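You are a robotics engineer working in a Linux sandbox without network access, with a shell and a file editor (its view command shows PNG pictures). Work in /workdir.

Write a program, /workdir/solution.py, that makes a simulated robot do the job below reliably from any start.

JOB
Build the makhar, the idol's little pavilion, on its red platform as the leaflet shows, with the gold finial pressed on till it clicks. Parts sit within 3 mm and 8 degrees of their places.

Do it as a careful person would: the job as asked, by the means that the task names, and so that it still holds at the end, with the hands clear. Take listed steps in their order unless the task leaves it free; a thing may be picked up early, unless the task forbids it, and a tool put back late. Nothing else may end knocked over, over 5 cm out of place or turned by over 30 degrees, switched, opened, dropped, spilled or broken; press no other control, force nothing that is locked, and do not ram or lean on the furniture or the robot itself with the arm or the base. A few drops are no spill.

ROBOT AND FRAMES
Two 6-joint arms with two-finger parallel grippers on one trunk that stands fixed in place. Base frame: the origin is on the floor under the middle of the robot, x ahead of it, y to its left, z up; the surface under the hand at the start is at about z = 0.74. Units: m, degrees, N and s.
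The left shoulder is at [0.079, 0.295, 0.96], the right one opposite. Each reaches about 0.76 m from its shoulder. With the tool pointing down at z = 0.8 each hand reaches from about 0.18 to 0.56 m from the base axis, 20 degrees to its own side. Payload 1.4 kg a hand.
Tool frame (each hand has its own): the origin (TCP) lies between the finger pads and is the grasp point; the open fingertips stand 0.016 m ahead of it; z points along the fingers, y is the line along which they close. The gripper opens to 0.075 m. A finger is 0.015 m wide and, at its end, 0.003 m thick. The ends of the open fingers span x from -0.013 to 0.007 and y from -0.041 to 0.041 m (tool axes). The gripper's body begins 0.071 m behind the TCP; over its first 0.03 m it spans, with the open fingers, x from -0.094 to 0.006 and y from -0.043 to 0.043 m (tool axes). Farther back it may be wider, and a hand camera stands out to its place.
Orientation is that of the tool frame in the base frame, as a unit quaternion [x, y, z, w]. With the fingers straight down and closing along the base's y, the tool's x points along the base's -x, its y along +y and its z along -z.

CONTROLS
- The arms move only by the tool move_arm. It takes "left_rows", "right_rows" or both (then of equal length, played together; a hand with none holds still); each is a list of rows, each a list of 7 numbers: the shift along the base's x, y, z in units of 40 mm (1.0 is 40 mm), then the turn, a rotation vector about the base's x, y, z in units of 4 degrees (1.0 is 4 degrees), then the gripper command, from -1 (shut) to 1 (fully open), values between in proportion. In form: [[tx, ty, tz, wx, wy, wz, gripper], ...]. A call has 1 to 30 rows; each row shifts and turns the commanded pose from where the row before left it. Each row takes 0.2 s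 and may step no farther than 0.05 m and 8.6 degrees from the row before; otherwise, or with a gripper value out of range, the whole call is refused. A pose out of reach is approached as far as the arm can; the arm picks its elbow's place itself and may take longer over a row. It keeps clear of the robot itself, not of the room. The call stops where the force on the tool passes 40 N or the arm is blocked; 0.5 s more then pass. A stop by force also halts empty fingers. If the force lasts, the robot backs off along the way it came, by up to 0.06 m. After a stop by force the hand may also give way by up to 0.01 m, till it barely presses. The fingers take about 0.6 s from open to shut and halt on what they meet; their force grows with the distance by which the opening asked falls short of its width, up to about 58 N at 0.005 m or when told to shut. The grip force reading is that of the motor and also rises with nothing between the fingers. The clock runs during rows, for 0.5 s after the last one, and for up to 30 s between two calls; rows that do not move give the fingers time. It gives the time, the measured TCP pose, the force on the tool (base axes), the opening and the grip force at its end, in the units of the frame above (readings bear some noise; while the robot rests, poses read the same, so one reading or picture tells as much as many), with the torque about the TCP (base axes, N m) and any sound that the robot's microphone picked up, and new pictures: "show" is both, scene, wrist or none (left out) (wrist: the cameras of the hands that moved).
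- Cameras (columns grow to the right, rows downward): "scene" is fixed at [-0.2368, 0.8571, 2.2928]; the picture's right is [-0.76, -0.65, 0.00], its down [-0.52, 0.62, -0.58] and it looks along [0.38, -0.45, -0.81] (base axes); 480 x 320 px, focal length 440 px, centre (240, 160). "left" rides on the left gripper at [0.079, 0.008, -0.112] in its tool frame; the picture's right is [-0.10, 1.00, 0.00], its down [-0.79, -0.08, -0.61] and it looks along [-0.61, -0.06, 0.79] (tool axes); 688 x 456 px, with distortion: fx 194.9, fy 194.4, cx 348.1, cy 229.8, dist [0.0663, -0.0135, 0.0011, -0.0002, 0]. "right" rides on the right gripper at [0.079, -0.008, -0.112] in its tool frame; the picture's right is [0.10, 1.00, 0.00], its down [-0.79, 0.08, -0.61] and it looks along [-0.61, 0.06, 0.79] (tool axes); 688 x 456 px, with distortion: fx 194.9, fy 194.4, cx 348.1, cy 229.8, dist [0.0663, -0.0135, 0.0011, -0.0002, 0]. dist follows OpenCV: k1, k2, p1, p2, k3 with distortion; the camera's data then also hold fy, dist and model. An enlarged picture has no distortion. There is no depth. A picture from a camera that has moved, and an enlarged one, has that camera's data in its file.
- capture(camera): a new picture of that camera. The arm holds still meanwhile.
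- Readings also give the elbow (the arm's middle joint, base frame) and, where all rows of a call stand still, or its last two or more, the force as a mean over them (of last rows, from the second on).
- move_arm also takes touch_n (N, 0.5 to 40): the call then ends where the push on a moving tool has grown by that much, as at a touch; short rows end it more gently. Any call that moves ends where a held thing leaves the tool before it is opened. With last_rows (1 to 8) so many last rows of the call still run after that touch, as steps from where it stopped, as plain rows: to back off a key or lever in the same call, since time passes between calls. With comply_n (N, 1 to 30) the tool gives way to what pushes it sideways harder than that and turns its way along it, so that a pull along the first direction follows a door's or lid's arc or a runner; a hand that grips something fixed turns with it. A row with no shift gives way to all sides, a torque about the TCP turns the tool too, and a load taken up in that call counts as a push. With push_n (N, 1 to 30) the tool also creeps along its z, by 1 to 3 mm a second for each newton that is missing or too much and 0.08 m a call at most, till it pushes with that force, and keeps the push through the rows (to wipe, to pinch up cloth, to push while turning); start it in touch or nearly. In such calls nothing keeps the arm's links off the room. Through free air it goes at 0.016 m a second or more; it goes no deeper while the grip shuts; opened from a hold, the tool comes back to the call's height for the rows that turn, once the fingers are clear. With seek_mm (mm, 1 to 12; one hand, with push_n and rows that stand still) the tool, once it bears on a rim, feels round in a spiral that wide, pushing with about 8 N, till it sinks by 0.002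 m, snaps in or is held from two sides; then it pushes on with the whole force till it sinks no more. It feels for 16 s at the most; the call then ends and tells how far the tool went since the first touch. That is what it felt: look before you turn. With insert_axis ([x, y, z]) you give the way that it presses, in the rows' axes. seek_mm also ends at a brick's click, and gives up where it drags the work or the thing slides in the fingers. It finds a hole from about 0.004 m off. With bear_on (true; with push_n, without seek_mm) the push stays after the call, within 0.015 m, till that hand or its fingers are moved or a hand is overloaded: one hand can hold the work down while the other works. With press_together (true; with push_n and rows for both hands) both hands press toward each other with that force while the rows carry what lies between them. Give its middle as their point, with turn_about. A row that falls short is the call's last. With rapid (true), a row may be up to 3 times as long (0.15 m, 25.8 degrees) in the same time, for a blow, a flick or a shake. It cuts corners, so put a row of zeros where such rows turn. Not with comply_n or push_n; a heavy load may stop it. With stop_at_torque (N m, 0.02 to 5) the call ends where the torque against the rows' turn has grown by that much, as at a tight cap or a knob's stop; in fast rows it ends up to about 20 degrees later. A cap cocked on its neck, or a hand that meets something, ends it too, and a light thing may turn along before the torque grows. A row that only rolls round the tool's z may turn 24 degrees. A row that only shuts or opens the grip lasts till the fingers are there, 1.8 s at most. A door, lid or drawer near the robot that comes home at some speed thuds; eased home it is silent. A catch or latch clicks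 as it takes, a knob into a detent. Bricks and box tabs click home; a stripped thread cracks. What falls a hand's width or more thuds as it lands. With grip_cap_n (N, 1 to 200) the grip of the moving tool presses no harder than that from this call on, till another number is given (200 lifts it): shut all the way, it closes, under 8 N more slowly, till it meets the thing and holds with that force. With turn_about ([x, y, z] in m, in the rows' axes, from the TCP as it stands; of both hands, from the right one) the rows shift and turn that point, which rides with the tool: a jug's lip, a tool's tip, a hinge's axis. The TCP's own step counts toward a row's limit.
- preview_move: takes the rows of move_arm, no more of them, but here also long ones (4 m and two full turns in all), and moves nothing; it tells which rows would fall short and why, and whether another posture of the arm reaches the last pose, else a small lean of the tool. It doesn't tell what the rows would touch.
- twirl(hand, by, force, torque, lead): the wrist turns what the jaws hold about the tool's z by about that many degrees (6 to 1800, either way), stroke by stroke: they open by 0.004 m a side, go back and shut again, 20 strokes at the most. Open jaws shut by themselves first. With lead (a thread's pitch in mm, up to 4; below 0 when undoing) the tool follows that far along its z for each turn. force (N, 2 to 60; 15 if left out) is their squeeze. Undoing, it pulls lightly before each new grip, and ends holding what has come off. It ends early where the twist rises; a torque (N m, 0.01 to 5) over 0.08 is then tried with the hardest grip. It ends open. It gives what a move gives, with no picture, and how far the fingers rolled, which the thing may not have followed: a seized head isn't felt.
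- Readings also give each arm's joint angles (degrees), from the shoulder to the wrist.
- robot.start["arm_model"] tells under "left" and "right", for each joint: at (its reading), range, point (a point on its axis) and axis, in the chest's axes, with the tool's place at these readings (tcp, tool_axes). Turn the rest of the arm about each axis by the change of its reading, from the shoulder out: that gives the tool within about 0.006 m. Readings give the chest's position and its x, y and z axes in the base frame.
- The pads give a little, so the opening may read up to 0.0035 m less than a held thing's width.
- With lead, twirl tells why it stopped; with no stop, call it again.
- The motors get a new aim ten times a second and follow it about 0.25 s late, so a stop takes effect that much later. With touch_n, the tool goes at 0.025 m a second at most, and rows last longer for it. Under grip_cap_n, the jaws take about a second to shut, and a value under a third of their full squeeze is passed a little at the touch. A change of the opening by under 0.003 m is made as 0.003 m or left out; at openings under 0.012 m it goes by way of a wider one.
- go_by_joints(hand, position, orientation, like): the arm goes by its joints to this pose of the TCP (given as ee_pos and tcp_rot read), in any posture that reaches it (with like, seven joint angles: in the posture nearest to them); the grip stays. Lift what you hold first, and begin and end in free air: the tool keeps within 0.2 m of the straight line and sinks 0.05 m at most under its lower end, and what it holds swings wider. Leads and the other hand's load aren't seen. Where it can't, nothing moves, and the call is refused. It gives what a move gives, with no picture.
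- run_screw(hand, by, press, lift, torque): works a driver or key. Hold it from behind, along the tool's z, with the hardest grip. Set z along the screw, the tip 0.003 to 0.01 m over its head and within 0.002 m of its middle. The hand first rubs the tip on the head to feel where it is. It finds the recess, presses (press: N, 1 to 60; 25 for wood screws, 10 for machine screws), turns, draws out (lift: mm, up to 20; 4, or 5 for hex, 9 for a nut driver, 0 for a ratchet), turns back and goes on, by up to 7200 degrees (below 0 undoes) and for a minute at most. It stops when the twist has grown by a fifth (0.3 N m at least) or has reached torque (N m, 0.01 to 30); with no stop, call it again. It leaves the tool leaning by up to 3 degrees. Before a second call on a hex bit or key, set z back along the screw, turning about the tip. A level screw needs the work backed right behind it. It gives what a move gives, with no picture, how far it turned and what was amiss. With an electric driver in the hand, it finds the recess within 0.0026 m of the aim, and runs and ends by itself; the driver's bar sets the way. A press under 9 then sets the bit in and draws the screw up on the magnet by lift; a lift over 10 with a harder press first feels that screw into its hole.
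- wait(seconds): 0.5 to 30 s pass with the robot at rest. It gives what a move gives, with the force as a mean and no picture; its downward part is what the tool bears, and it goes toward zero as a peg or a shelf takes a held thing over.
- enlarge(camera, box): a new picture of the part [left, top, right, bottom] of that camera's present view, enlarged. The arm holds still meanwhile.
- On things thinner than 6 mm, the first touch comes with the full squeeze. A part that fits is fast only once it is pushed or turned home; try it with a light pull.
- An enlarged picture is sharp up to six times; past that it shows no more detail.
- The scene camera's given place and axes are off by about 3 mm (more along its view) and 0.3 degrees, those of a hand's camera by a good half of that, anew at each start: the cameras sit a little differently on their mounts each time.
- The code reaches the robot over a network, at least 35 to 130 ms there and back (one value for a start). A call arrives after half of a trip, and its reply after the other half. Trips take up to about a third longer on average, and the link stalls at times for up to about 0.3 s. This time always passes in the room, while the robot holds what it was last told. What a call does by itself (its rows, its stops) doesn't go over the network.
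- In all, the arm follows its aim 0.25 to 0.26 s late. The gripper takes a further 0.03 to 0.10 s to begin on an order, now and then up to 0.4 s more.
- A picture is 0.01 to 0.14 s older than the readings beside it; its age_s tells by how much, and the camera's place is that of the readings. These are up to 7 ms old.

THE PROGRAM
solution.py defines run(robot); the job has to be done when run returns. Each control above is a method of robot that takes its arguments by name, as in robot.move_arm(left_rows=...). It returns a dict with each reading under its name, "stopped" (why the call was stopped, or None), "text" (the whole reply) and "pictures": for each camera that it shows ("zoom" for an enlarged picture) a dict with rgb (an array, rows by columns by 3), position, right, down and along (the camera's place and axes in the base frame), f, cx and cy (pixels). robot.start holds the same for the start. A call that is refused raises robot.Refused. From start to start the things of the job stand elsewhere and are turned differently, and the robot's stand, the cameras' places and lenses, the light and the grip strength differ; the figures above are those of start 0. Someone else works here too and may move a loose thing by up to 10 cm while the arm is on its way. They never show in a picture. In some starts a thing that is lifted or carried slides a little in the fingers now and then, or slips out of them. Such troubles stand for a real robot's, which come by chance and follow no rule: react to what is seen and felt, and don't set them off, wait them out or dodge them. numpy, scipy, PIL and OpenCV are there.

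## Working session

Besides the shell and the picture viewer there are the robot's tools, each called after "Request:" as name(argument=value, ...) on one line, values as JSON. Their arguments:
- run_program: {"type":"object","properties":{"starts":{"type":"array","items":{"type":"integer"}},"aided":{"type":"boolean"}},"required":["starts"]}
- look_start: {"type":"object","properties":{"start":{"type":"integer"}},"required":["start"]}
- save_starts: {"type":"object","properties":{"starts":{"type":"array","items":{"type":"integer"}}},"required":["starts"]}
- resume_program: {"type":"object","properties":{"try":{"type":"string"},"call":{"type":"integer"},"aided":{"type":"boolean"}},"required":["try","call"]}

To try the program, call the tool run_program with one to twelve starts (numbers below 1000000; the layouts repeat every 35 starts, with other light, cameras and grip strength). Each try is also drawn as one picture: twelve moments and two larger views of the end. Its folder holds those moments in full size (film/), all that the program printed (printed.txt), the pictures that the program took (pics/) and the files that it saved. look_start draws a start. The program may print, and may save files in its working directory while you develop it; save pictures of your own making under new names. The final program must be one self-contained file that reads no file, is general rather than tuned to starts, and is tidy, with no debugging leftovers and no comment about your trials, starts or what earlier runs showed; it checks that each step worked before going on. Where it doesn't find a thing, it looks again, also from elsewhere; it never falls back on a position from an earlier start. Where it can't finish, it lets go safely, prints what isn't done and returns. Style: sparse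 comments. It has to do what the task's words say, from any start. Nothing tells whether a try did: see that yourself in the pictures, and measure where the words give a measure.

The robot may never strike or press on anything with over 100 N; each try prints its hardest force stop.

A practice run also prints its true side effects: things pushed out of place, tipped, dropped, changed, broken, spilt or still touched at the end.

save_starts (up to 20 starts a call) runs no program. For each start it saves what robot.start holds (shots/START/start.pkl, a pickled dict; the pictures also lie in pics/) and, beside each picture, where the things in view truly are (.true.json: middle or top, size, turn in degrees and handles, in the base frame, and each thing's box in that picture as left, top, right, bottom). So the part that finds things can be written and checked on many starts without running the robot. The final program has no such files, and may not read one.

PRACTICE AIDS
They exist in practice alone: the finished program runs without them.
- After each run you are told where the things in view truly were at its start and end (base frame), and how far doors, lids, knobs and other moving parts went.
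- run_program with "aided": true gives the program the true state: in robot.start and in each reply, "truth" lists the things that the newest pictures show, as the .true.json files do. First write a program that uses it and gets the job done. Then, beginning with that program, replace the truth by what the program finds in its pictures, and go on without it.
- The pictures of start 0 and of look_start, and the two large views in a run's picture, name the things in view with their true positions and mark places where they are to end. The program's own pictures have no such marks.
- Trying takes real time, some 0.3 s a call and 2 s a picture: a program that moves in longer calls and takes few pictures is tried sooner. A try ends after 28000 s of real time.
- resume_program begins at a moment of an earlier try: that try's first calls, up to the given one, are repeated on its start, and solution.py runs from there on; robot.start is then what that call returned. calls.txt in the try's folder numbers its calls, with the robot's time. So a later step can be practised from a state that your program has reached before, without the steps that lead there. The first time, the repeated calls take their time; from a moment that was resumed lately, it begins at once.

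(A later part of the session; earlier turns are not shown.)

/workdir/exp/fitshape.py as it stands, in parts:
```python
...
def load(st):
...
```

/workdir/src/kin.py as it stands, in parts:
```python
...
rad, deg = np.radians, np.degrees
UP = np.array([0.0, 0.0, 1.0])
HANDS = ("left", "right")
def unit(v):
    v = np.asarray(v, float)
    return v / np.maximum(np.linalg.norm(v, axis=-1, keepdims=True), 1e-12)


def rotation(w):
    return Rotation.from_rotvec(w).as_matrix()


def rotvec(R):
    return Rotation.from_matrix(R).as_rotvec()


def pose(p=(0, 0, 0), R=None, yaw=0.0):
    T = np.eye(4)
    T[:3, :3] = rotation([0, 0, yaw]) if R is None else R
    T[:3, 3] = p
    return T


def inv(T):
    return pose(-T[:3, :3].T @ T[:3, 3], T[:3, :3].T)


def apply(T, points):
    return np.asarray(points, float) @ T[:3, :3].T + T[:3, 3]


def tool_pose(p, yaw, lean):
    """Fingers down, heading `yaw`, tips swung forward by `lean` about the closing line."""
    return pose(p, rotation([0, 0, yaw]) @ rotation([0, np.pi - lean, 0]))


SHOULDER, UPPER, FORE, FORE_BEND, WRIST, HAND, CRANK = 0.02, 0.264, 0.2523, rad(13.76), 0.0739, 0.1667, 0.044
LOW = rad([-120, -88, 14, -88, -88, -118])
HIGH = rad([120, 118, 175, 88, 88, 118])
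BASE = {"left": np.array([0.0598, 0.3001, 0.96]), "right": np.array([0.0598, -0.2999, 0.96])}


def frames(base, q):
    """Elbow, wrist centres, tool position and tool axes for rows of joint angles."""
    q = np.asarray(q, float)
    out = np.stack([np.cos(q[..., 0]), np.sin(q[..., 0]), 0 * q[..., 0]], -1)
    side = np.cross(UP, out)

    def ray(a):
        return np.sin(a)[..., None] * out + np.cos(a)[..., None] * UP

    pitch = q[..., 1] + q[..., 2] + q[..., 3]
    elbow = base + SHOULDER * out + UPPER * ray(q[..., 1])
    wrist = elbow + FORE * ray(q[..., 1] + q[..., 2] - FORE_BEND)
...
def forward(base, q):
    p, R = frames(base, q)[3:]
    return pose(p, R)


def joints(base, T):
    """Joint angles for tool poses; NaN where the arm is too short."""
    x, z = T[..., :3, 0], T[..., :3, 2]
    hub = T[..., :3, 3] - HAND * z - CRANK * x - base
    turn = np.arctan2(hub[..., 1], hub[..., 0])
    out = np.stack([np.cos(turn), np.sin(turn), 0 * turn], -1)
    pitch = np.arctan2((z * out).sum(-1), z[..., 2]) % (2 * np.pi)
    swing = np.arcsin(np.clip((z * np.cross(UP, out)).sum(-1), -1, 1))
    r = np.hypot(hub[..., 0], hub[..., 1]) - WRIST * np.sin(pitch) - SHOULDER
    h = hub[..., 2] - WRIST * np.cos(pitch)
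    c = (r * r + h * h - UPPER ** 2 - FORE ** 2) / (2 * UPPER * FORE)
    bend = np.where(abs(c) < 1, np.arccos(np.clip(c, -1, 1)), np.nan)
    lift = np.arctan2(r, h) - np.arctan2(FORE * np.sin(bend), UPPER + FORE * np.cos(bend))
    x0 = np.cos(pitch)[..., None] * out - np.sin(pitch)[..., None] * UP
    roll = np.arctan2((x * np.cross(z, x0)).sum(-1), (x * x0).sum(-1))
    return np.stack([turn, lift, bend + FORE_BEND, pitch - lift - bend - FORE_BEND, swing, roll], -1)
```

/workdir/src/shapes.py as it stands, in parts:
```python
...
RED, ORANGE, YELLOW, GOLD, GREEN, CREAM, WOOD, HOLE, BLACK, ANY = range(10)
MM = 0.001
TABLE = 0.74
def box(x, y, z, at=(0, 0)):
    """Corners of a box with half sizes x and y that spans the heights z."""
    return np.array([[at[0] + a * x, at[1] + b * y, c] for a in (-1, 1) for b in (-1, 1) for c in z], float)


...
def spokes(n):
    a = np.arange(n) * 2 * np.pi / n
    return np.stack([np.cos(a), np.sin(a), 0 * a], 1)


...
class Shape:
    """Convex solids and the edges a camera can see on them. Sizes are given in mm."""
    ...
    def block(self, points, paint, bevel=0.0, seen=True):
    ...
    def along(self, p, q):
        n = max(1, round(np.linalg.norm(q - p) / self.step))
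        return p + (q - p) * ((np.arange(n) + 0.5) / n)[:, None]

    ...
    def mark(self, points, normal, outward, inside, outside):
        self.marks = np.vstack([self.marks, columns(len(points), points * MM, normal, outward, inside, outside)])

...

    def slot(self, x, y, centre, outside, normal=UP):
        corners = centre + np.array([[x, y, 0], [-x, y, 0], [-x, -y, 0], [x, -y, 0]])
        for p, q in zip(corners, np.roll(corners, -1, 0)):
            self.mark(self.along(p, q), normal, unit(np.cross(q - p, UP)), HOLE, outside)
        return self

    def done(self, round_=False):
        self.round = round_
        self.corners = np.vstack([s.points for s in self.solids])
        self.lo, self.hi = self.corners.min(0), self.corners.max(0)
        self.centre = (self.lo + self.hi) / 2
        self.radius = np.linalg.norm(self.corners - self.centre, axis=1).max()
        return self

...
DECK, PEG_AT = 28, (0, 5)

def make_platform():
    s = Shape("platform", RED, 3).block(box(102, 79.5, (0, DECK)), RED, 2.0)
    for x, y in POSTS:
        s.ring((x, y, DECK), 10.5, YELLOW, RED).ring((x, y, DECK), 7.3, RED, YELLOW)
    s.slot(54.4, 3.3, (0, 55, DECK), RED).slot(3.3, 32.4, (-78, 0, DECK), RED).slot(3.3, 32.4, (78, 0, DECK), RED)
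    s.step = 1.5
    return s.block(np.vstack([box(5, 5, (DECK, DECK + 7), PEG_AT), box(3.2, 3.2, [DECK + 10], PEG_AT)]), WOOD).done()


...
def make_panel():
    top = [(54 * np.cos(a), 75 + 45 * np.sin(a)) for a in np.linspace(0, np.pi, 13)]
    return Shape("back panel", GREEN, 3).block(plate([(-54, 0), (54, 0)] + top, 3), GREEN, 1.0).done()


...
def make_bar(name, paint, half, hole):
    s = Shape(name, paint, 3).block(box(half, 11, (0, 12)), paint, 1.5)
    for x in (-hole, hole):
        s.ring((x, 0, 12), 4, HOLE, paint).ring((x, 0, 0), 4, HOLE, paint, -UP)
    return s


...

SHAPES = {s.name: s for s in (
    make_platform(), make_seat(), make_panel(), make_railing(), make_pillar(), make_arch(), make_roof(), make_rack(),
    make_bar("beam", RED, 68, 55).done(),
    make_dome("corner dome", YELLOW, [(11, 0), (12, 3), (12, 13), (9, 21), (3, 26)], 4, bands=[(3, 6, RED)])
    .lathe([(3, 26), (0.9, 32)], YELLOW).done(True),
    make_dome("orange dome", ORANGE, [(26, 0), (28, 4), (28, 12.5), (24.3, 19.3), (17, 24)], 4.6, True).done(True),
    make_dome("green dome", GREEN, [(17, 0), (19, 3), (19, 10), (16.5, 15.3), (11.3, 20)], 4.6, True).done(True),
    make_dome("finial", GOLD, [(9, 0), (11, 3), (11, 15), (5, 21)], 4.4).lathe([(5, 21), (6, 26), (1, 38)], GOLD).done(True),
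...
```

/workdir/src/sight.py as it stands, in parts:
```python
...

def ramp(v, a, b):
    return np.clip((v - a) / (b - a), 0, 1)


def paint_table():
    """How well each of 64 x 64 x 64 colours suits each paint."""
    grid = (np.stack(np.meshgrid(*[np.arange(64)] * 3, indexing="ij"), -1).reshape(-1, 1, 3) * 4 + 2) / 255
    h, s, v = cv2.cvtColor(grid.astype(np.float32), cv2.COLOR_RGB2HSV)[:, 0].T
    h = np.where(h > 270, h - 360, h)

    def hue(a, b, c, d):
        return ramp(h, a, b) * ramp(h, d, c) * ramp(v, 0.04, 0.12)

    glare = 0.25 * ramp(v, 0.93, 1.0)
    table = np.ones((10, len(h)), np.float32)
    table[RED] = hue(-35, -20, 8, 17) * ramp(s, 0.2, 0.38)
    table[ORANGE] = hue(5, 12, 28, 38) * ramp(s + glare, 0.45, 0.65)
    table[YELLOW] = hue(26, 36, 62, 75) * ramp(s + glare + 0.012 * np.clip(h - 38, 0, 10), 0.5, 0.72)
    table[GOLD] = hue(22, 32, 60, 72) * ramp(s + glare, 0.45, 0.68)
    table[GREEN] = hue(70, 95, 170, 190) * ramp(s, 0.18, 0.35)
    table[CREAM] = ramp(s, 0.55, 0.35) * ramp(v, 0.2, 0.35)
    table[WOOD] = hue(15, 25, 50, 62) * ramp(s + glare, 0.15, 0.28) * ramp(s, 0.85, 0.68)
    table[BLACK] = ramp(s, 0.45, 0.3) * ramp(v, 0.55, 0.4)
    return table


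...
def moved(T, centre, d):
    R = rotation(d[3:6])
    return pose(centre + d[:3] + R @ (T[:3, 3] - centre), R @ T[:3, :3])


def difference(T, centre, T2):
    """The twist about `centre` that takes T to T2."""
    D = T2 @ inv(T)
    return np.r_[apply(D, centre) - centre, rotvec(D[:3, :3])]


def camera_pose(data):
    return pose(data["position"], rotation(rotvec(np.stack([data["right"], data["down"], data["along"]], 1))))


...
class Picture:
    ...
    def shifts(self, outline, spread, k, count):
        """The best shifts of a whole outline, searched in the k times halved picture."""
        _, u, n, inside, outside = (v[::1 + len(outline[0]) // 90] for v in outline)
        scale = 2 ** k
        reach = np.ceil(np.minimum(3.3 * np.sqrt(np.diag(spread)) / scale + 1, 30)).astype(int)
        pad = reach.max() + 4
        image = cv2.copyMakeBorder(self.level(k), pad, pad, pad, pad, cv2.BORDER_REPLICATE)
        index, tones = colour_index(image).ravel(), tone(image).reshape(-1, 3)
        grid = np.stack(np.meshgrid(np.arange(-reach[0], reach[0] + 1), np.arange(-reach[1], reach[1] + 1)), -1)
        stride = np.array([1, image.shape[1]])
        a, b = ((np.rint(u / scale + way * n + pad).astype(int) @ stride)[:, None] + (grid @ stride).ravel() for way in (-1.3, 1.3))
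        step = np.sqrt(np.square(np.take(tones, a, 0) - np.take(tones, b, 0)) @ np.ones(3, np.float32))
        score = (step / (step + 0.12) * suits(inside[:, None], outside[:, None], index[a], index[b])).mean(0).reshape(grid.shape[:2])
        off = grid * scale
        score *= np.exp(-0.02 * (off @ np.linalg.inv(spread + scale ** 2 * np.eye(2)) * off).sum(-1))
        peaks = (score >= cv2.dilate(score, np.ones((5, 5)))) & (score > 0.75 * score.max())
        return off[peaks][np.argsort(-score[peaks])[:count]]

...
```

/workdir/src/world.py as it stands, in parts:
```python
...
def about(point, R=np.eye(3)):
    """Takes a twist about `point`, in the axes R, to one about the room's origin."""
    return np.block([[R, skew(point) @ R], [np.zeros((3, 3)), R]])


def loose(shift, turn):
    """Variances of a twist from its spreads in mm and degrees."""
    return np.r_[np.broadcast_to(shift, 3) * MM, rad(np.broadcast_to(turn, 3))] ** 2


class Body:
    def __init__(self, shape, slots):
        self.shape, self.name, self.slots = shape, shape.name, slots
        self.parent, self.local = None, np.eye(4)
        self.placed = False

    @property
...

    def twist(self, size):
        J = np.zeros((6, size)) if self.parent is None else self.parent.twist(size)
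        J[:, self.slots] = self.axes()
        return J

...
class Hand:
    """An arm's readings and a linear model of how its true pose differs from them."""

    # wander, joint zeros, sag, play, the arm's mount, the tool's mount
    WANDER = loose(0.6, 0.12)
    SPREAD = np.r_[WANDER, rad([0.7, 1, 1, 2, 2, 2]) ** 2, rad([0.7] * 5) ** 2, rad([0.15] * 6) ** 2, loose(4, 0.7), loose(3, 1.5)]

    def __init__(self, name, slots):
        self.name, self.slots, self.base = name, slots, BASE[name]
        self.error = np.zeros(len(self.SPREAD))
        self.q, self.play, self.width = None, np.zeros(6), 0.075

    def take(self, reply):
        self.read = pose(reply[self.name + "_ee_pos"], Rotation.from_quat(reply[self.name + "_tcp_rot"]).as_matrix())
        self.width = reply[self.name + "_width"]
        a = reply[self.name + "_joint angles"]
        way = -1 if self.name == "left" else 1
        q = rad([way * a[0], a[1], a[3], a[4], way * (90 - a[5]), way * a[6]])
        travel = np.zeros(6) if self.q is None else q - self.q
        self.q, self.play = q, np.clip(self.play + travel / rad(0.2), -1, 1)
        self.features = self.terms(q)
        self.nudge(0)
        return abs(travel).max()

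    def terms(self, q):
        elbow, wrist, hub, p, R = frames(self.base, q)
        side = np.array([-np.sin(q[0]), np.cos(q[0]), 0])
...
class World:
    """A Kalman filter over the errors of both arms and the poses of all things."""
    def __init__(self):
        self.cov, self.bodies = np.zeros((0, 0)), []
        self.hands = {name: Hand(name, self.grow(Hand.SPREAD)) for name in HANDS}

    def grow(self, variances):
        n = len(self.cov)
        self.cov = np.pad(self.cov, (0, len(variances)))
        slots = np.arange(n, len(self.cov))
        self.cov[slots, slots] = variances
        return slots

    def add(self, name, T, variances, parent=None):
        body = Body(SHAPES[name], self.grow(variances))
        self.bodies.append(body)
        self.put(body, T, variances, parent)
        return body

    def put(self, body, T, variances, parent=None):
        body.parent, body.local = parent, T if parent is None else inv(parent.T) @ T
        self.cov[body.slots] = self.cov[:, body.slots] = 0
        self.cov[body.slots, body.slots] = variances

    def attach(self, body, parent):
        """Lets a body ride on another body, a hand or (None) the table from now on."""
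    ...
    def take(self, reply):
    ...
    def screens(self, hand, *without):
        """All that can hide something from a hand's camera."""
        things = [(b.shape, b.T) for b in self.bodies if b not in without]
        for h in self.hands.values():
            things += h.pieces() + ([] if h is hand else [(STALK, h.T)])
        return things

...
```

View /tmp/a.png

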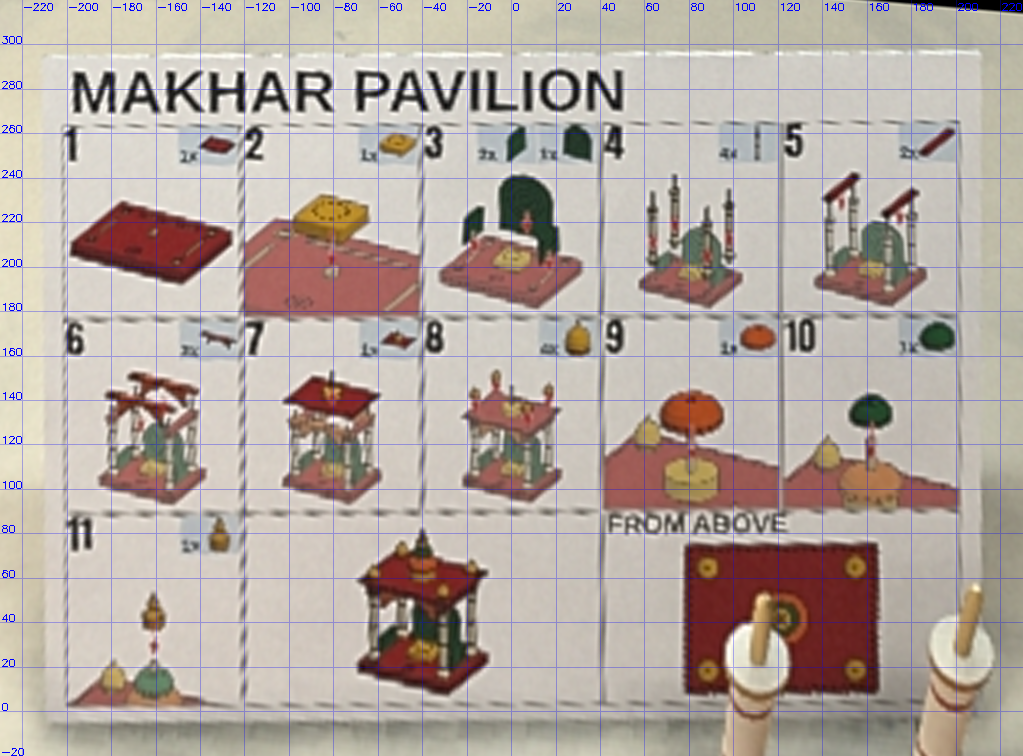

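```bash
cd /workdir && cp -r src /tmp/src_v0 && mkdir -p exp/old && cp -r src exp/old/ && python3 - <<'E'
s=open('src/kin.py').read()
a=s.index('def pose('); b=s.index('SHOULDER, UPPER')
s=s[:a]+'''def pose(p=(0, 0, 0), R=None, yaw=0.0):
    R = rotation(np.multiply.outer(yaw, UP)) if R is None else R
    T = np.zeros(np.broadcast_shapes(np.shape(p)[:-1], R.shape[:-2]) + (4, 4))
    T[..., :3, :3], T[..., :3, 3], T[..., 3, 3] = R, p, 1
    return T


def turn(axis, degrees):
    return pose(R=rotation(np.multiply.outer(rad(degrees), axis)))


def inv(T):
    return pose(-T[:3, :3].T @ T[:3, 3], T[:3, :3].T)


def apply(T, points):
    return np.asarray(points, float) @ T[:3, :3].T + T[:3, 3]


def shifted(T, d):
    return pose(T[..., :3, 3] + d, T[..., :3, :3])


def tool_pose(p, yaw, lean):
    """Fingers down, heading `yaw`, tips swung forward by `lean` about the closing line."""
    return pose(p, yaw=yaw) @ turn(Y, 180 - deg(lean))


def ramp(v, a, b):
    return np.clip((v - a) / (b - a), 0, 1)


def grid(*axes):
    return [a.ravel() for a in np.meshgrid(*axes, indexing="ij")]


'''+s[b:]
s=s.replace('UP = np.array([0.0, 0.0, 1.0])','X, Y, UP = np.eye(3)\nnorm = np.linalg.norm')
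open('src/kin.py','w').write(s)

s=open('src/sight.py').read()
s=s.replace('''def ramp(v, a, b):
    return np.clip((v - a) / (b - a), 0, 1)


''','')
s=s.replace('''    grid = (np.stack(np.meshgrid(*[np.arange(64)] * 3, indexing="ij"), -1).reshape(-1, 1, 3) * 4 + 2) / 255
    h, s, v = cv2.cvtColor(grid.astype''','''    colours = (np.stack(grid(*[np.arange(64)] * 3), -1)[:, None] * 4 + 2) / 255
    h, s, v = cv2.cvtColor(colours.astype''')
s=s.replace("        grid = np.stack(np.meshgrid(np.arange(-reach","        steps = np.stack(np.meshgrid(np.arange(-reach").replace("(grid @ stride)","(steps @ stride)").replace("reshape(grid.shape[:2])","reshape(steps.shape[:2])").replace("off = grid * scale","off = steps * scale")
s=s.replace("np.linalg.norm","norm")
open('src/sight.py','w').write(s)

s=open('src/shapes.py').read()
a=s.index('    def slot('); b=s.index('    def done(')
s=s[:a]+'''    def patch(self, corners, normal, inside, outside):
        for p, q in zip(corners, np.roll(corners, -1, 0)):
            out = unit(np.cross(q - p, normal))
            self.mark(self.along(p, q), normal, out * np.sign(out @ (p - corners.mean(0))), inside, outside)
        return self

    def slot(self, x, y, centre, outside, normal=UP):
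        return self.patch(centre + np.array([[x, y, 0], [-x, y, 0], [-x, -y, 0], [x, -y, 0]]), normal, HOLE, outside)

'''+s[b:]
s=s.replace("[(26, 0), (28, 4), (28, 12.5), (24.3, 19.3), (17, 24)], 4.6","[(27, 0), (29, 1.7), (29, 11.6), (25, 18.6), (17.7, 23.6)], 4.4")
s=s.replace("[(17, 0), (19, 3), (19, 10), (16.5, 15.3), (11.3, 20)], 4.6","[(18.3, 0), (19.2, 2), (19.2, 10), (16.8, 15.2), (11.6, 20.6)], 4.4")
s=s.replace("(3, 26)], 4, bands","(3, 26)], 3.9, bands")
s=s.replace('''SHAPES = {s.name''','''def make_leaflet():
    slope = turn(X, 60)

    def on_sheet(points, out=0.0):
        return apply(slope, [(x, y, out) for x, y in points])

    sheet = on_sheet([(x, y) for x in (-211, 211) for y in (0, 299)])
    plan = [(78, 12), (165, 12), (165, 79), (78, 79)]
    s = Shape("leaflet", RED, 5).block(np.vstack([sheet, sheet * [1, 1, 0]]), CREAM, seen=False)
    s.block(np.vstack([on_sheet(plan), on_sheet(plan, 0.2)]), RED, seen=False)
    for drawing in (plan, [(-197, 210), (-197, 217), (-174, 233), (-126, 219), (-126, 212), (-146, 196)],
                    [(-120, 182), (-120, 214), (-41, 216), (-41, 182)], [(41, 95), (41, 118), (62, 127), (200, 104), (200, 95)]):
        s.patch(on_sheet(drawing, 0.2), slope[:3, 2], RED, CREAM)
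    return s.done()


SHAPES = {s.name''').replace('''    make_bar("beam", RED, 68, 55).done(),''','''    make_leaflet(), make_bar("beam", RED, 68, 55).done(),''')
s=s.replace("np.linalg.norm","norm")
open('src/shapes.py','w').write(s)
E
cat > src/reach.py <<'E'
from world import *
from functools import lru_cache

TIP, OPEN, FAR = 0.016, 0.075, 0.04


def finger_balls():
    z, back, front, thick = np.array([(-64, -92, 7, 22.5), (-52, -92, 7, 22.5), (-38, -62, 7, 16), (-15, -34, 6, 6), (0, -20, 5, 3.5), (16, -8, 3, 2)]).T
    balls = []
    for at in (14.3, 10.5, 6, 1, -5, -12, -20, -30, -42, -55):
        r = max(np.interp(at, z, thick) / 2, 1.7)
        a, b = np.interp(at, z, back) + r, np.interp(at, z, front) - r
        balls += [(x, r, at, r) for x in np.linspace(a, b, 2 + int((b - a) / max(5.5, 1.5 * r)))]
    return np.array(balls)


FINGER = finger_balls()
HOUSING = ([(x, y, -84, 25) for x in (-78, -55, -33, -10) for y in (-28, 0, 28)] + [(-44, 0, z, 36) for z in (-122, -147, -172)]
           + [(x, 0, -122, 13) for x in (5, 25, 45, 62)] + [(87, y, -122, 24) for y in (-7, 7)])
TOOL = np.vstack([FINGER, FINGER * [1, -1, 1, 1], HOUSING]) * MM
JAW = np.r_[np.ones(len(FINGER)), -np.ones(len(FINGER)), np.zeros(len(HOUSING))]
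TIPS = np.flatnonzero(TOOL[:, 2] > -0.015)
RIM = ConvexHull(TOOL[:, :3]).vertices
TRUNK = Shape("trunk", BLACK).block(box(110, 370, (840, 905)), BLACK, seen=False).block(box(90, 110, (0, 1000)), BLACK, seen=False).done()


def tool_balls(width):
    balls = np.broadcast_to(TOOL, np.shape(width) + TOOL.shape).copy()
    balls[..., 1] += np.multiply.outer(width, JAW) / 2
    return balls


def carry(balls, T):
    centres = balls[..., :3] @ np.swapaxes(T[..., :3, :3], -1, -2) + T[..., None, :3, 3]
    return np.concatenate([centres, np.broadcast_to(balls[..., 3:], centres.shape[:-1] + (1,))], -1)


def arm_balls(base, q, on_tool):
    """Balls (centre, radius) that cover an arm and what its tool carries, for rows of joint angles."""
    elbow, wrist, hub, p, R = frames(base, q)
    motor = unit(np.cross(hub - wrist, np.stack([-np.sin(q[..., 0]), np.cos(q[..., 0]), 0 * q[..., 0]], -1)))
    links = [(hub + 0.035 * motor, 0.038), (hub + 0.072 * motor, 0.042), ((hub + wrist) / 2 + 0.05 * motor, 0.04), (wrist, 0.048)]
    links += [(wrist + t * (elbow - wrist), 0.045) for t in (0.2, 0.4, 0.6, 0.8, 1)] + [((elbow + base) / 2, 0.05)]
    links = np.stack([np.concatenate([c, np.full_like(c[..., :1], r)], -1) for c, r in links], -2)
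    return np.concatenate([carry(on_tool, pose(p, R)), links], -2)


@lru_cache(None)
def part_balls(shape):
    points = np.vstack([shape.ridges[:, :3]] + [r * spokes(8) + z * UP for r, z in shape.flanks[:, :2]])
    if shape.name in ("roof", "platform", "back panel"):
        inner = np.stack(grid(*[np.linspace(a + MM, b - MM, 2 + int((b - a) / 0.012)) for a, b in zip(shape.solids[0].lo, shape.solids[0].hi)]), 1)
        points = np.vstack([points, inner[gaps(np.pad(inner, ((0, 0), (0, 1))), [(shape, np.eye(4))], floor=-1) < 0]])
    keep = np.unique(points // max(0.005, shape.radius / 10), axis=0, return_index=True)[1]
    return np.pad(points[keep], ((0, 0), (0, 1)))


def gaps(balls, things, others=None, floor=TABLE):
    """How far each ball is from the table, from things (shape, pose) and from other balls, up to FAR."""
    centres, radii = balls[..., :3].reshape(-1, 3), balls[..., 3].ravel()
    gap = np.minimum(centres[:, 2] - floor - radii, FAR)
    lo, hi = centres.min(0) - 2.3 * FAR, centres.max(0) + 2.3 * FAR

    def outside(points, bounds):
        d = np.maximum(np.maximum(bounds.lo - points, points - bounds.hi), 0)
        return np.sqrt(np.einsum("ij,ij->i", d, d))

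    for shape, T in things:
        middle = apply(T, shape.centre)
        if (middle + shape.radius < lo).any() or (middle - shape.radius > hi).any():
            continue
        local = (centres - T[:3, 3]) @ T[:3, :3]
        near = np.flatnonzero(outside(local, shape) - radii < gap)
        for solid in shape.solids if len(near) else ():
            bound = outside(local[near], solid)
            close = bound - radii[near] < gap[near]
            k = near[close]
            depth = (local[k] @ solid.planes[:, :3].T + solid.planes[:, 3]).max(1)
            gap[k] = np.minimum(gap[k], np.where(bound[close] > 0, np.maximum(depth, bound[close]), depth) - radii[k])
    if others is not None:
        others = others[((others[:, :3] > lo - 0.05) & (others[:, :3] < hi + 0.05)).all(1)]
        if len(others):
            square = (centres ** 2).sum(1)[:, None] - 2 * centres @ others[:, :3].T + (others[:, :3] ** 2).sum(1)
            gap = np.minimum(gap, (np.sqrt(abs(square)) - others[:, 3]).min(1) - radii)
    return gap.reshape(balls.shape[:-1])


def strain(q):
    """A cost that grows towards the joints' ends and the stretched elbow."""
    room = np.nan_to_num(deg(np.minimum(q - LOW, HIGH - q)), nan=-9) - [0, 0, 9, 0, 6, 0]
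    cost = (ramp(room, np.array([20, 20, 40, 15, 30, 15]), 2) ** 2 * [1, 1, 2.5, 1, 1.5, 1]).sum(-1)
    return np.where(room.min(-1) > 2, cost + 0.1 * np.nan_to_num(q[..., 4] ** 2 + 0.3 * q[..., 5] ** 2), np.inf)


def line(axis, values, z=0):
    return [v * axis + z * UP for v in values]


# closing line, width, contact points, how far the tips reach past them
GRIPS = {
    "platform": [(axis, 10, [(*PEG_AT, DECK + 6.5)], [3, 4.5]) for axis in (X, Y, -X, -Y)],
    "seat": [(Y, 52, line(UP, (9, 12)), [6, 9]), (UP, 18, [(17, 0, 9)], [6]), (-UP, 18, [(17, 0, 9)], [6])],
    "railing": [(Y, 6, [(0, 0, 42), (-18, 0, 36), (18, 0, 36)], [9]), (X, 64, [(0, y, 34) for y in (-1, 1)], [2.5, 6])],
    "back panel": [(Y, 6, [(0, 0, 104), (0, 0, 88), (-30, 0, 92), (30, 0, 92), (-38, 0, 62), (38, 0, 62)], [10])],
    "pillar": [(Y, 17, line(UP, (45, 63, 80, 96, 112)), [7, 12]), (Y, 7, line(UP, [178]), [10])],
    "beam": [(Y, 22, line(X, (-36, -18, 0, 18, 36), 6), [4, 9]), (UP, 12, line(X, (-25, 0, 25), 6), [8]), (-UP, 12, line(X, (-25, 0, 25), 6), [8])],
    "arch": [(Y, 22, line(X, (-50, -25, 0, 25, 50), 6), [4, 9])]
    + [(way * UP, 12, [(x, y, 6) for x, y in ((-35, 9.5), (0, 9.5), (35, 9.5), (-82, 5), (82, 5))], [5.5]) for way in (-1, 1)],
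    "roof": [(axis, width, line(UP, z), depths) for axis in spokes(24)[:12] for width, z, depths in ((50, [18], [7]), (8, [48, 66], [10]))],
    "corner dome": [(Y, 24, line(UP, (8, 11)), [5.5, 9])],
    "orange dome": [(Y, 58, line(UP, (7, 10)), [5, 8])],
    "green dome": [(Y, 38, line(UP, (6.5, 9)), [4.5, 7.5])],
    "finial": [(Y, 22, line(UP, (9, 12)), [5.5, 9])],
}


def symmetries(shape):
    n = 24 if shape.round else {"seat": 4, "platform": 1}.get(shape.name, 2)
    return turn(UP, np.arange(n) * 360 / n)


class Grasps:
    """Tool poses in a part's frame, with the width held, the opening to come with and a cost."""

    def __init__(self, tools, widths, costs):
        self.tools, self.widths, self.costs = np.array(tools), np.array(widths), np.array(costs)
        self.openings = np.minimum(self.widths + 0.013, OPEN)


@lru_cache(None)
def grasps_of(shape):
    found = []
    for axis, width, contacts, depths in GRIPS[shape.name]:
        first = X if axis[2] else UP
        around = turn(axis, np.arange(0, 360, 7.5)) @ pose(R=np.stack([np.cross(axis, first), axis, first], 1))
        for contact, depth in [(np.array(c) * MM, d * MM) for c in contacts for d in depths]:
            tools = pose(contact) @ around @ pose([0.003, 0, depth - TIP])
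            clear = gaps(carry(tool_balls(width * MM + 0.002), tools), [(shape, np.eye(4))], floor=-1)
            cost = 12 * norm(contact - shape.centre) + 0.6 * ramp(depth, 0.009, 0.003) + ramp(clear[:, JAW == 0].min(1), 0.012, 0) ** 2
            found += [(T, width * MM, c + abs(axis[2]) + (width in (7, 8))) for T, c, d in zip(tools, cost, clear.min(1)) if d > 0]
    return Grasps(*zip(*found))


class Site:
    """A pose at which a part is taken or left, and what that costs with each hand, grasp and symmetry."""

    def __init__(self, kind, T, rise, cost=0.0, skew=0.0):
        self.kind, self.T, self.rise, self.extra, self.skew = kind, T, rise, cost, skew
        self.hands, self.others, self.giver = HANDS, None, None

    def tools(self, g, s):
        lean = pose([0, 0, 0.008]) @ turn(X, self.skew) @ pose([0, 0, -0.008])
        return self.turned[s] @ (self.grasps.tools @ lean)[g]

    def stages(self, tools):
        """The tool at the part, lifted with it, and drawn back from it."""
        return tools, shifted(tools, self.rise * UP), shifted(tools, -FAR * tools[..., :3, 2])

    def rate(self, shape, grasps, turned=None):
        """Costs by reach alone. They can only grow in `check`."""
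        self.shape, self.grasps = shape, grasps
        self.turned = self.T @ symmetries(shape) if turned is None else turned
        g, s = grid(np.arange(len(grasps.costs)), np.arange(len(self.turned)))
        tools = self.tools(g, s)
        keep = (tools[:, 2, :3] @ TOOL[RIM, :3].T + tools[:, 2, 3:] - TOOL[RIM, 3]).min(1) > TABLE
        self.cost = np.full((2, len(grasps.costs), len(self.turned)), np.inf, np.float32)
        self.checked = np.zeros(self.cost.shape, bool)
        for h in map(HANDS.index, self.hands):
            k, cost = np.flatnonzero(keep), np.zeros(len(g))
            for stage, weight in zip(self.stages(tools), (0.6, 0.25, 0.15)):
                cost[k] += weight * strain(joints(BASE[HANDS[h]], stage[k]))
                k = k[cost[k] < np.inf]
            self.cost[h, g[k], s[k]] = cost[k]
        return self

    def check(self, h, g, s, things):
        base, widths = BASE[HANDS[h]], self.grasps.openings[g]
        at, lifted, back = self.stages(self.tools(g, s))
        q = joints(base, np.stack([at, (at + back) / 2, back, (at + lifted) / 2, lifted]))
        gap = gaps(arm_balls(base, np.nan_to_num(q), tool_balls(widths)), things, self.others).min(0)
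        tips, rest = gap[:, TIPS].min(1), np.delete(gap, TIPS, 1).min(1)
        cost = ramp(tips, 0.003, 0.0005) + 1.5 * ramp(rest, 0.012, 0.001) ** 2
        self.cost[h, g, s] += np.where((tips > 0.0004) & (rest > 0.001), cost, np.inf)
        self.checked[h, g, s] = True

    def settle(self, h, g, value, things):
        """True once the best option for this hand and grasp is checked; else checks the most promising ones."""
        if self.checked[h, g, self.cost[h, g].argmin()]:
            return True
        total = np.where(self.checked[h], np.inf, self.cost[h] + value[:, None])
        total[g, self.cost[h, g].argmin()] = -1
        k = np.argsort(total, None)[:24]
        self.check(h, *np.unravel_index(k[total.ravel()[k] < np.inf], total.shape), things)
        return False


class Move:
    def __init__(self, site, h, g):
        s = site.cost[h, g].argmin()
        self.site, self.hand, self.tool, self.T = site, HANDS[h], site.tools(g, s), site.turned[s]
        self.width, self.opening = site.grasps.widths[g], site.grasps.openings[g]


def cheapest_chain(layers, things, limit=np.inf):
    """The cheapest way through one site of each layer: its cost and a (take, leave) pair of moves per leg."""
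    costs = layers[0][0].grasps.costs if all(layers) else None
    best = [np.array([site.cost.min(2) for site in layer]) for layer in layers]
    for _ in range(400 * all(layers)):
        reached, held = np.array([site.extra for site in layers[0]]), []
        for k in range(1, len(layers)):
            taken = reached[:, None, None] + best[k - 1] + costs
            left = taken.min(0) + best[k]
            held.append((taken, left))
            reached = left.min((1, 2)) + [site.extra for site in layers[k]]
        if not reached.min() < limit:
            break
        j, legs, sure = reached.argmin(), [], True
        for k in range(len(layers) - 1, 0, -1):
            taken, left = held[k - 1]
            h, g = np.unravel_index(left[j].argmin(), left[j].shape)
            i = taken[:, h, g].argmin()
            for level, index, value in ((k, j, taken[:, h].min(0)), (k - 1, i, best[k][:, h].min(0) + costs)):
                site = layers[level][index]
                sure &= site.settle(h, g, value, things)
                stale, best[level][index] = best[level][index, h, g], site.cost.min(2)
                sure &= stale == best[level][index, h, g]
            legs.insert(0, (Move(layers[k - 1][i], h, g), Move(layers[k][j], h, g)))
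            j = i
        if sure:
            return reached.min(), legs
    return np.inf, []


class Route:
    """Finds a way in joint space for one arm with what it carries."""

    LEVERS = np.array([0.5, 0.5, 0.4, 0.28, 0.24, 0.14])

    def __init__(self, base, on_tool, things, others):
        self.base, self.on_tool, self.things, self.others = base, on_tool, things, others

    def gaps(self, q):
        balls = arm_balls(self.base, q, self.on_tool)
        gap = gaps(balls, self.things, self.others)
        n = len(self.on_tool) + 3
        column = np.array([[*(self.base - z * UP), 0.07] for z in (0, 0.05)])
        gap[..., :n] = np.minimum(gap[..., :n], gaps(balls[..., :n, :], [(TRUNK, np.eye(4))], column))
        return gap, balls[..., :3]

    def length(self, a, b):
        return norm((a - b) * self.LEVERS, axis=-1)

    def free(self, q):
        gap, centres = self.gaps(q)
        need = 0.022
        for end_gap, end in zip(*self.ends):
            need = np.minimum(need, np.minimum(0.8 * end_gap, end_gap - MM) + 0.12 * np.maximum(norm(centres - end, axis=-1) - 0.01, 0))
        return (gap >= need).all(-1)

    def joined(self, a, b):
        q = np.linspace(a, b, 3 + int(self.length(a, b) / 0.014))[1:]
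        return self.free(q[::5]).all() and self.free(q).all()

    def find(self, start, goal, random, rounds=120):
        self.ends = self.gaps(np.array([start, goal]))
        if self.joined(start, goal):
            return [start, goal]
        trees = [[[start]], [[goal]]]
        for attempt in range(rounds):
            mine, other = trees[attempt % 2], trees[1 - attempt % 2]
            path = mine[random.integers(len(mine))]
            T = forward(self.base, path[-1])
            inward = unit((self.base - T[:3, 3]) * [1, 1, 0])
            q = joints(self.base, shifted(T, random.uniform(0, 0.12) * UP + random.uniform(0, 0.1) * inward - random.uniform(0, 0.05) * T[:3, 2]))
            if attempt > 5 and random.random() < 0.6 or strain(q) == np.inf:
                q = path[-1] + random.random(6) * (other[0][0] - path[-1]) * random.random() + random.normal(0, 0.05, 6) / self.LEVERS
            if strain(q) == np.inf or not self.free(q[None]).all() or not self.joined(path[-1], q):
                continue
            mine.append(path + [q])
            for rest in sorted(other, key=lambda p: self.length(p[-1], q))[:3]:
                if self.joined(q, rest[-1]):
                    return self.shorten((mine[-1] + rest[::-1])[::-1 if attempt % 2 else 1])
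        return None

    def shorten(self, path):
        k = 1
        while k < len(path) - 1:
            if self.joined(path[k - 1], path[k + 1]):
                del path[k]
            else:
                k += 1
        return path
E
python3 - <<'E'
import sys,time; sys.path.insert(0,'/workdir/src')
t=time.time()
from reach import *
print('import',time.time()-t,len(TOOL),len(RIM))
for n in GRIPS:
    t=time.time(); G=grasps_of(SHAPES[n]); t1=time.time(); s=Site('goal',pose([.45,0,.9]),.05).rate(SHAPES[n],G); print(n,len(G.costs),len(part_balls(SHAPES[n])),'%.3f %.3f'%(t1-t,time.time()-t1),np.isfinite(s.cost).sum(),sorted(set(G.widths)))
E
```

```text
import 0.32083940505981445 131 13
platform 136 672 0.015 0.006 68 [np.float64(0.01)]
seat 288 96 0.008 0.003 220 [np.float64(0.018000000000000002), np.float64(0.052000000000000005)]
railing 336 88 0.009 0.002 130 [np.float64(0.006), np.float64(0.064)]
back panel 169 276 0.009 0.002 84 [np.float64(0.006)]
pillar 295 112 0.028 0.012 1179 [np.float64(0.007), np.float64(0.017)]
beam 642 88 0.022 0.003 244 [np.float64(0.012), np.float64(0.022)]
arch 504 164 0.067 0.003 216 [np.float64(0.012), np.float64(0.022)]
roof 724 228 0.076 0.005 528 [np.float64(0.008), np.float64(0.05)]
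corner dome 192 88 0.007 0.006 892 [np.float64(0.024)]
orange dome 192 168 0.006 0.006 889 [np.float64(0.058)]
green dome 192 118 0.006 0.006 892 [np.float64(0.038)]
finial 192 88 0.007 0.006 886 [np.float64(0.022)]
```

```bash
cd /workdir && df -h . | tail -1 && python3 - <<'E'
s=open('src/world.py').read()
s=s.replace('''        self.placed = False
''','''        self.placed, self.hits, self.misses = False, 0, 0
''')
a=s.index('    # wander, joint zeros'); b=s.index('    def take(self, reply):\n        self.read')
s=s[:a]+'''    # wander, joint zeros, sag, play, the arm's mount, the tool's mount
    WANDER = loose(0.6, 0.12)
    SPREAD = np.r_[WANDER, rad([0.5, 0.8, 0.8, 2.5, 2, 2]) ** 2, rad([0.35] * 5) ** 2, rad([0.04] * 6) ** 2, loose([9, 5, 4], 0.5), loose(3, 1.0)]
    USUAL = np.r_[np.zeros(12), rad([0.35, 0.15, 0.6, 0.45, 0]), rad([-0.14, -0.04, 0, -0.02, -0.08, -0.03]), np.zeros(4), rad(-0.6), np.zeros(7)]

    def __init__(self, name, slots):
        self.name, self.slots, self.base = name, slots, BASE[name]
        self.error = self.USUAL
        self.q, self.play, self.width = None, np.zeros(6), 0.075
        self.load = None

    @property
    def root(self):
        return self.base + self.error[23:26]

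'''+s[b:]
s=s.replace('''    def twist(self, size):
        J = np.zeros((6, size))
        J[:, self.slots] = about(self.T''','''    def joints_for(self, T):
        """The joint readings at which the tool truly has the pose T."""
        q, read = self.q, T
        for base in (self.root, self.base, self.base, self.base):
            found = joints(base, read, stretch=True)
            q = np.clip(found, LOW, HIGH)
            read = read @ inv(moved(read, read[:3, 3], self.terms(found) @ self.error)) @ T
        return q

    def twist(self, size):
        J = np.zeros((6, size))
        J[:, self.slots] = about(self.T''')
s=s.replace("self.cov, self.bodies = np.zeros((0, 0)), []","self.cov, self.bodies, self.spare = np.zeros((0, 0)), [], []")
s=s.replace("body = Body(SHAPES[name], self.grow(variances))","body = Body(SHAPES[name], self.spare.pop() if self.spare else self.grow(variances))")
s=s.replace('''    def put(self''','''    def forget(self, body):
        for other in self.bodies:
            if other.parent is body:
                self.attach(other, None)
        self.bodies.remove(body)
        self.spare.append(body.slots)

    def named(self, *names):
        return [b for b in self.bodies if b.name in names]

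    def things(self, *without):
        return [(b.shape, b.T) for b in self.bodies if b not in without]

    def other(self, hand):
        return next(h for h in self.hands.values() if h is not hand)

    def put(self''')
s=s.replace("things = [(b.shape, b.T) for b in self.bodies if b not in without]\n        for h","things = self.things(*without)\n        for h")
open('src/world.py','w').write(s)
s=open('src/kin.py').read()
s=s.replace('''def joints(base, T):
    """Joint angles for tool poses; NaN where the arm is too short."""''','''def joints(base, T, stretch=False):
    """Joint angles for tool poses. Where the arm is too short they are NaN, or those of the stretched arm."""''')
s=s.replace("bend = np.where(abs(c) < 1, np.arccos(np.clip(c, -1, 1)), np.nan)","bend = np.where((abs(c) < 1) | stretch, np.arccos(np.clip(c, -1, 0.999)), np.nan)")
open('src/kin.py','w').write(s)
s=open('src/reach.py').read()
s=s.replace("def rate(self, shape, grasps, turned=None):","def rate(self, shape, grasps, roots, turned=None):").replace("self.shape, self.grasps = shape, grasps","self.grasps, self.roots = grasps, roots")
s=s.replace("joints(BASE[HANDS[h]], stage[k])","joints(roots[h], stage[k])").replace("base, widths = BASE[HANDS[h]],","base, widths = self.roots[h],")
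open('src/reach.py','w').write(s)
E
cat > src/arms.py <<'E'
from reach import *


class Trouble(Exception):
    pass


def note(*words):  # dev
    print(*words, file=note.file, flush=True)  # dev
note.file = open("/dev/null", "w")  # dev


class Arms:
    """Moves the arms. Joints stick, so each one's command has to lead it by about STICK."""

    STICK = rad([0.27, 0.85, 0.75, 0.8, 0.5, 0.5])

    def __init__(self, robot, world):
        self.robot, self.world = robot, world
        self.random = np.random.default_rng(0)
        self.reply = robot.start
        world.take(robot.start)
        for hand in world.hands.values():
            hand.aim, hand.jaw = hand.read, OPEN

    def angles(self, hand):
        return joints(hand.base, hand.read, stretch=True)

    def lead(self, hand):
        return joints(hand.base, hand.aim, stretch=True) - self.angles(hand)

    def play(self, hand, aims, **options):
        """Commands a list of tool poses, one row each."""
        for first in range(0, len(aims), 30):
            rows, last = [], hand.aim
            for T in aims[first:first + 30]:
                d = difference(last, last[:3, 3], T)
                rows.append([float(v) for v in (*d[:3] / 0.04, *deg(d[3:]) / 4, 2 * hand.jaw / OPEN - 1)])
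                last = T
            try:
                self.reply = self.robot.move_arm(**{hand.name + "_rows": rows}, **options)
            except self.robot.Refused as refusal:
                raise Trouble(f"a move was refused: {refusal}")
            self.world.take(self.reply)
            hand.aim = last
            if self.reply["stopped"]:
                hand.aim = hand.read
                raise Trouble(self.reply["stopped"])

    def rows(self, hand, corners, pace):
        """Poses along straight lines in joint space, at most `pace` metres apart."""
        poses = []
        for a, b in zip(corners, corners[1:]):
            fine = forward(hand.base, np.linspace(a, b, 9))
            shift = norm(np.diff(fine[:, :3, 3], axis=0), axis=1).max()
            angle = norm(rotvec(fine[1:, :3, :3] @ fine[:-1, :3, :3].transpose(0, 2, 1)), axis=1).max()
            n = 1 + int(8 * max(shift / pace, angle / rad(7.5)))
            poses += list(forward(hand.base, np.linspace(a, b, n + 1)[1:]))
        return poses

    def grip(self, hand, opening):
        if abs(opening - hand.jaw) > MM:
            hand.jaw = opening
            self.play(hand, [hand.aim] * 2)

    def step(self, hand, T, point=None, pace=0.008, firm=1.7):
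        """One move towards the true tool pose T that is most exact at `point`."""
        q, lead = self.angles(hand), self.lead(hand)
        d = hand.joints_for(T) - q
        J = hand.terms(q)[:, 6:12]
        J = (J if point is None else about(hand.T[:3, 3] - point) @ J) * np.repeat([1, 0.03], 3)[:, None]
        moving = (abs(d) > rad(0.15)) | (d * lead > 0)
        spared = np.linalg.lstsq(J * moving, J @ d, rcond=1e-4)[0] * moving
        if norm(J @ (d - spared)) < 0.25 * MM:
            d = spared
        way = np.sign(d) * (abs(d) > rad(0.02))
        ahead = np.where(way == 0, lead, way * np.maximum(way * lead, 0.55 * self.STICK))
        ahead = np.clip(ahead, -firm * self.STICK, firm * self.STICK)
        self.play(hand, self.rows(hand, [q + lead, q + ahead + 0.15 * d], 0.03) + self.rows(hand, [q + ahead + 0.15 * d, q + ahead + d], pace))
        note("STEP", hand.name, *np.r_[deg(q), deg(lead), deg(ahead), deg(d), deg(self.angles(hand) - q)].round(3))  # dev

    def settle(self, hand, T, within, point=None, tries=5):
        """Steps until `point`, which rides with the tool, is within (across, up) of where T puts it."""
        local = np.zeros(3) if point is None else apply(inv(hand.T), point)
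        for attempt in range(tries + 1):
            miss = apply(T, local) - apply(hand.T, local)
            if norm(miss[:2]) < within[0] and abs(miss[2]) < within[1] and norm(rotvec(T[:3, :3] @ hand.T[:3, :3].T)) < 12 * within[0]:
                return True
            if attempt < tries:
                self.step(hand, T, apply(hand.T, local))
        return False

    def slide(self, hand, T, stride=0.015):
        """Goes along a straight line to T, correcting after each stride."""
        start = hand.T
        d = difference(start, start[:3, 3], T)
        n = 1 + int(norm(d[:3]) / stride)
        for k in range(1, n + 1):
            self.step(hand, moved(start, start[:3, 3], d * k / n))

    def relax(self, hand):
        q = self.angles(hand)
        self.play(hand, self.rows(hand, [q + self.lead(hand), q], 0.02))

    def on_tool(self, hand):
        balls = tool_balls(hand.width)
        return balls if hand.load is None else np.vstack([balls, carry(part_balls(hand.load.shape), hand.load.local)])

    def balls(self, hand, T=None):
        return arm_balls(hand.root, joints(hand.root, hand.T if T is None else T, stretch=True), self.on_tool(hand))

    def route(self, hand):
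        return Route(hand.root, self.on_tool(hand), self.world.things(hand.load), self.balls(self.world.other(hand)))

    def travel(self, hand, T):
        """Goes to T by a way that keeps clear of everything known."""
        ends = joints(hand.root, np.array([hand.T, T]), stretch=True)
        path = self.route(hand).find(*ends, self.random)
        if path is None:
            raise Trouble(f"no free way for the {hand.name} arm")
        corners = [self.angles(hand) + self.lead(hand)]
        for a, b in zip(path, path[1:]):
            corners += [hand.joints_for(forward(hand.root, q)) for q in np.linspace(a, b, 2 + int(abs(b - a).max() / rad(30)))[1:]]
        corners.insert(-1, corners[-1] + 0.2 * (corners[-2] - corners[-1]))
        self.play(hand, self.rows(hand, corners[:-1], 0.03) + self.rows(hand, corners[-2:], 0.012))

    def rest_pose(self, hand):
        side = np.sign(hand.base[1])
        return tool_pose([0.26, side * 0.44, 1.03], side * rad(20), rad(10))

    def park(self, hand):
        if norm(self.rest_pose(hand)[:3, 3] - hand.T[:3, 3]) > 0.03:
            self.travel(hand, self.rest_pose(hand))

    def go(self, hand, T, *later):
        """Travels to T, after moving the other arm away if it is in the way there or at later poses."""
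        other = self.world.other(hand)
        if other.load is None:
            if gaps(self.balls(hand, np.array([T, *later])), [], self.balls(other), floor=0).min() < 0.035:
                self.park(other)
            elif self.route(hand).find(*joints(hand.root, np.array([hand.T, T]), stretch=True), self.random, 16) is None:
                self.park(other)
        self.travel(hand, T)
E
cat > src/eyes.py <<'E'
from arms import *

# tool position, heading and lean of the left hand; the right hand's are mirrored
TOUR = [(0.30, 0.28, 1.02, 0, 15), (0.29, 0.09, 1.0, -10, 20), (0.42, 0.14, 1.03, -45, 30), (0.46, 0.34, 1.04, 15, 30),
        (0.36, 0.50, 1.0, 50, 5), (0.27, 0.36, 0.98, -40, -5)]
WIDE = [70, 0, 618, 363]


class Eyes:
    def __init__(self, arms):
        self.arms, self.robot, self.world = arms, arms.robot, arms.world
        for hand in self.world.hands.values():
            hand.lens = self.robot.start["pictures"][hand.name]
            hand.mount = inv(hand.read) @ camera_pose(hand.lens)

    def tour(self, hand):
        side = np.sign(hand.base[1])
        return [tool_pose([x, side * y, z], side * rad(yaw), rad(lean)) for x, y, z, yaw, lean in TOUR]
E
cat > solution.py <<'E'
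import sys,os,pickle
os.environ['OPENBLAS_NUM_THREADS']='1'
sys.path.insert(0,'/workdir/src')
from eyes import *
np.set_printoptions(precision=2,suppress=True,linewidth=170)
def run(robot):
    note.file=open('out.txt','w')
    W=World(); A=Arms(robot,W); E=Eyes(A); rec=[]
    A.park(W.hands['right']); n=0
    for h in W.hands.values():
        for T in E.tour(h):
            A.travel(h,T); pics=[]
            for b in [WIDE]+[[x,y,x+272,y+180] for y in(0,130) for x in(30,208,386)]:
                p=robot.enlarge(camera=h.name,box=b)['pictures']['zoom']; n+=1
                pics.append({**{k:v for k,v in p.items() if k!='rgb'},'n':n})
            rec.append((h.name,{k:v for k,v in A.reply.items() if k!='pictures'},pics))
        A.park(h)
    pickle.dump((robot.start,rec),open('tour.pkl','wb'))
    h=W.hands['left']; rng=np.random.default_rng(int(robot.start['left_ee_pos'][0]*1e4))
    for k in range(4):
        while True:
            T=tool_pose([rng.uniform(.33,.56),rng.uniform(0.05,.3),rng.uniform(.89,1.0)],rng.uniform(-1.7,.7),rng.uniform(0,1))
            if strain(joints(h.root,shifted(T,0.04*UP)))<1.5: break
        A.travel(h,shifted(T,0.04*UP)); e=[]
        for z in(18,6,0,0,0,0,0,0,-4,-9,-16):
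            A.step(h,shifted(T,z*MM*UP)); e.append((h.T[:3,3]-T[:3,3])*1000-z*UP)
        note('SERVO',*np.array(e).round(2).ravel())
E
```

```text
/dev/vda        252G  2.6G   79G   4% /
```

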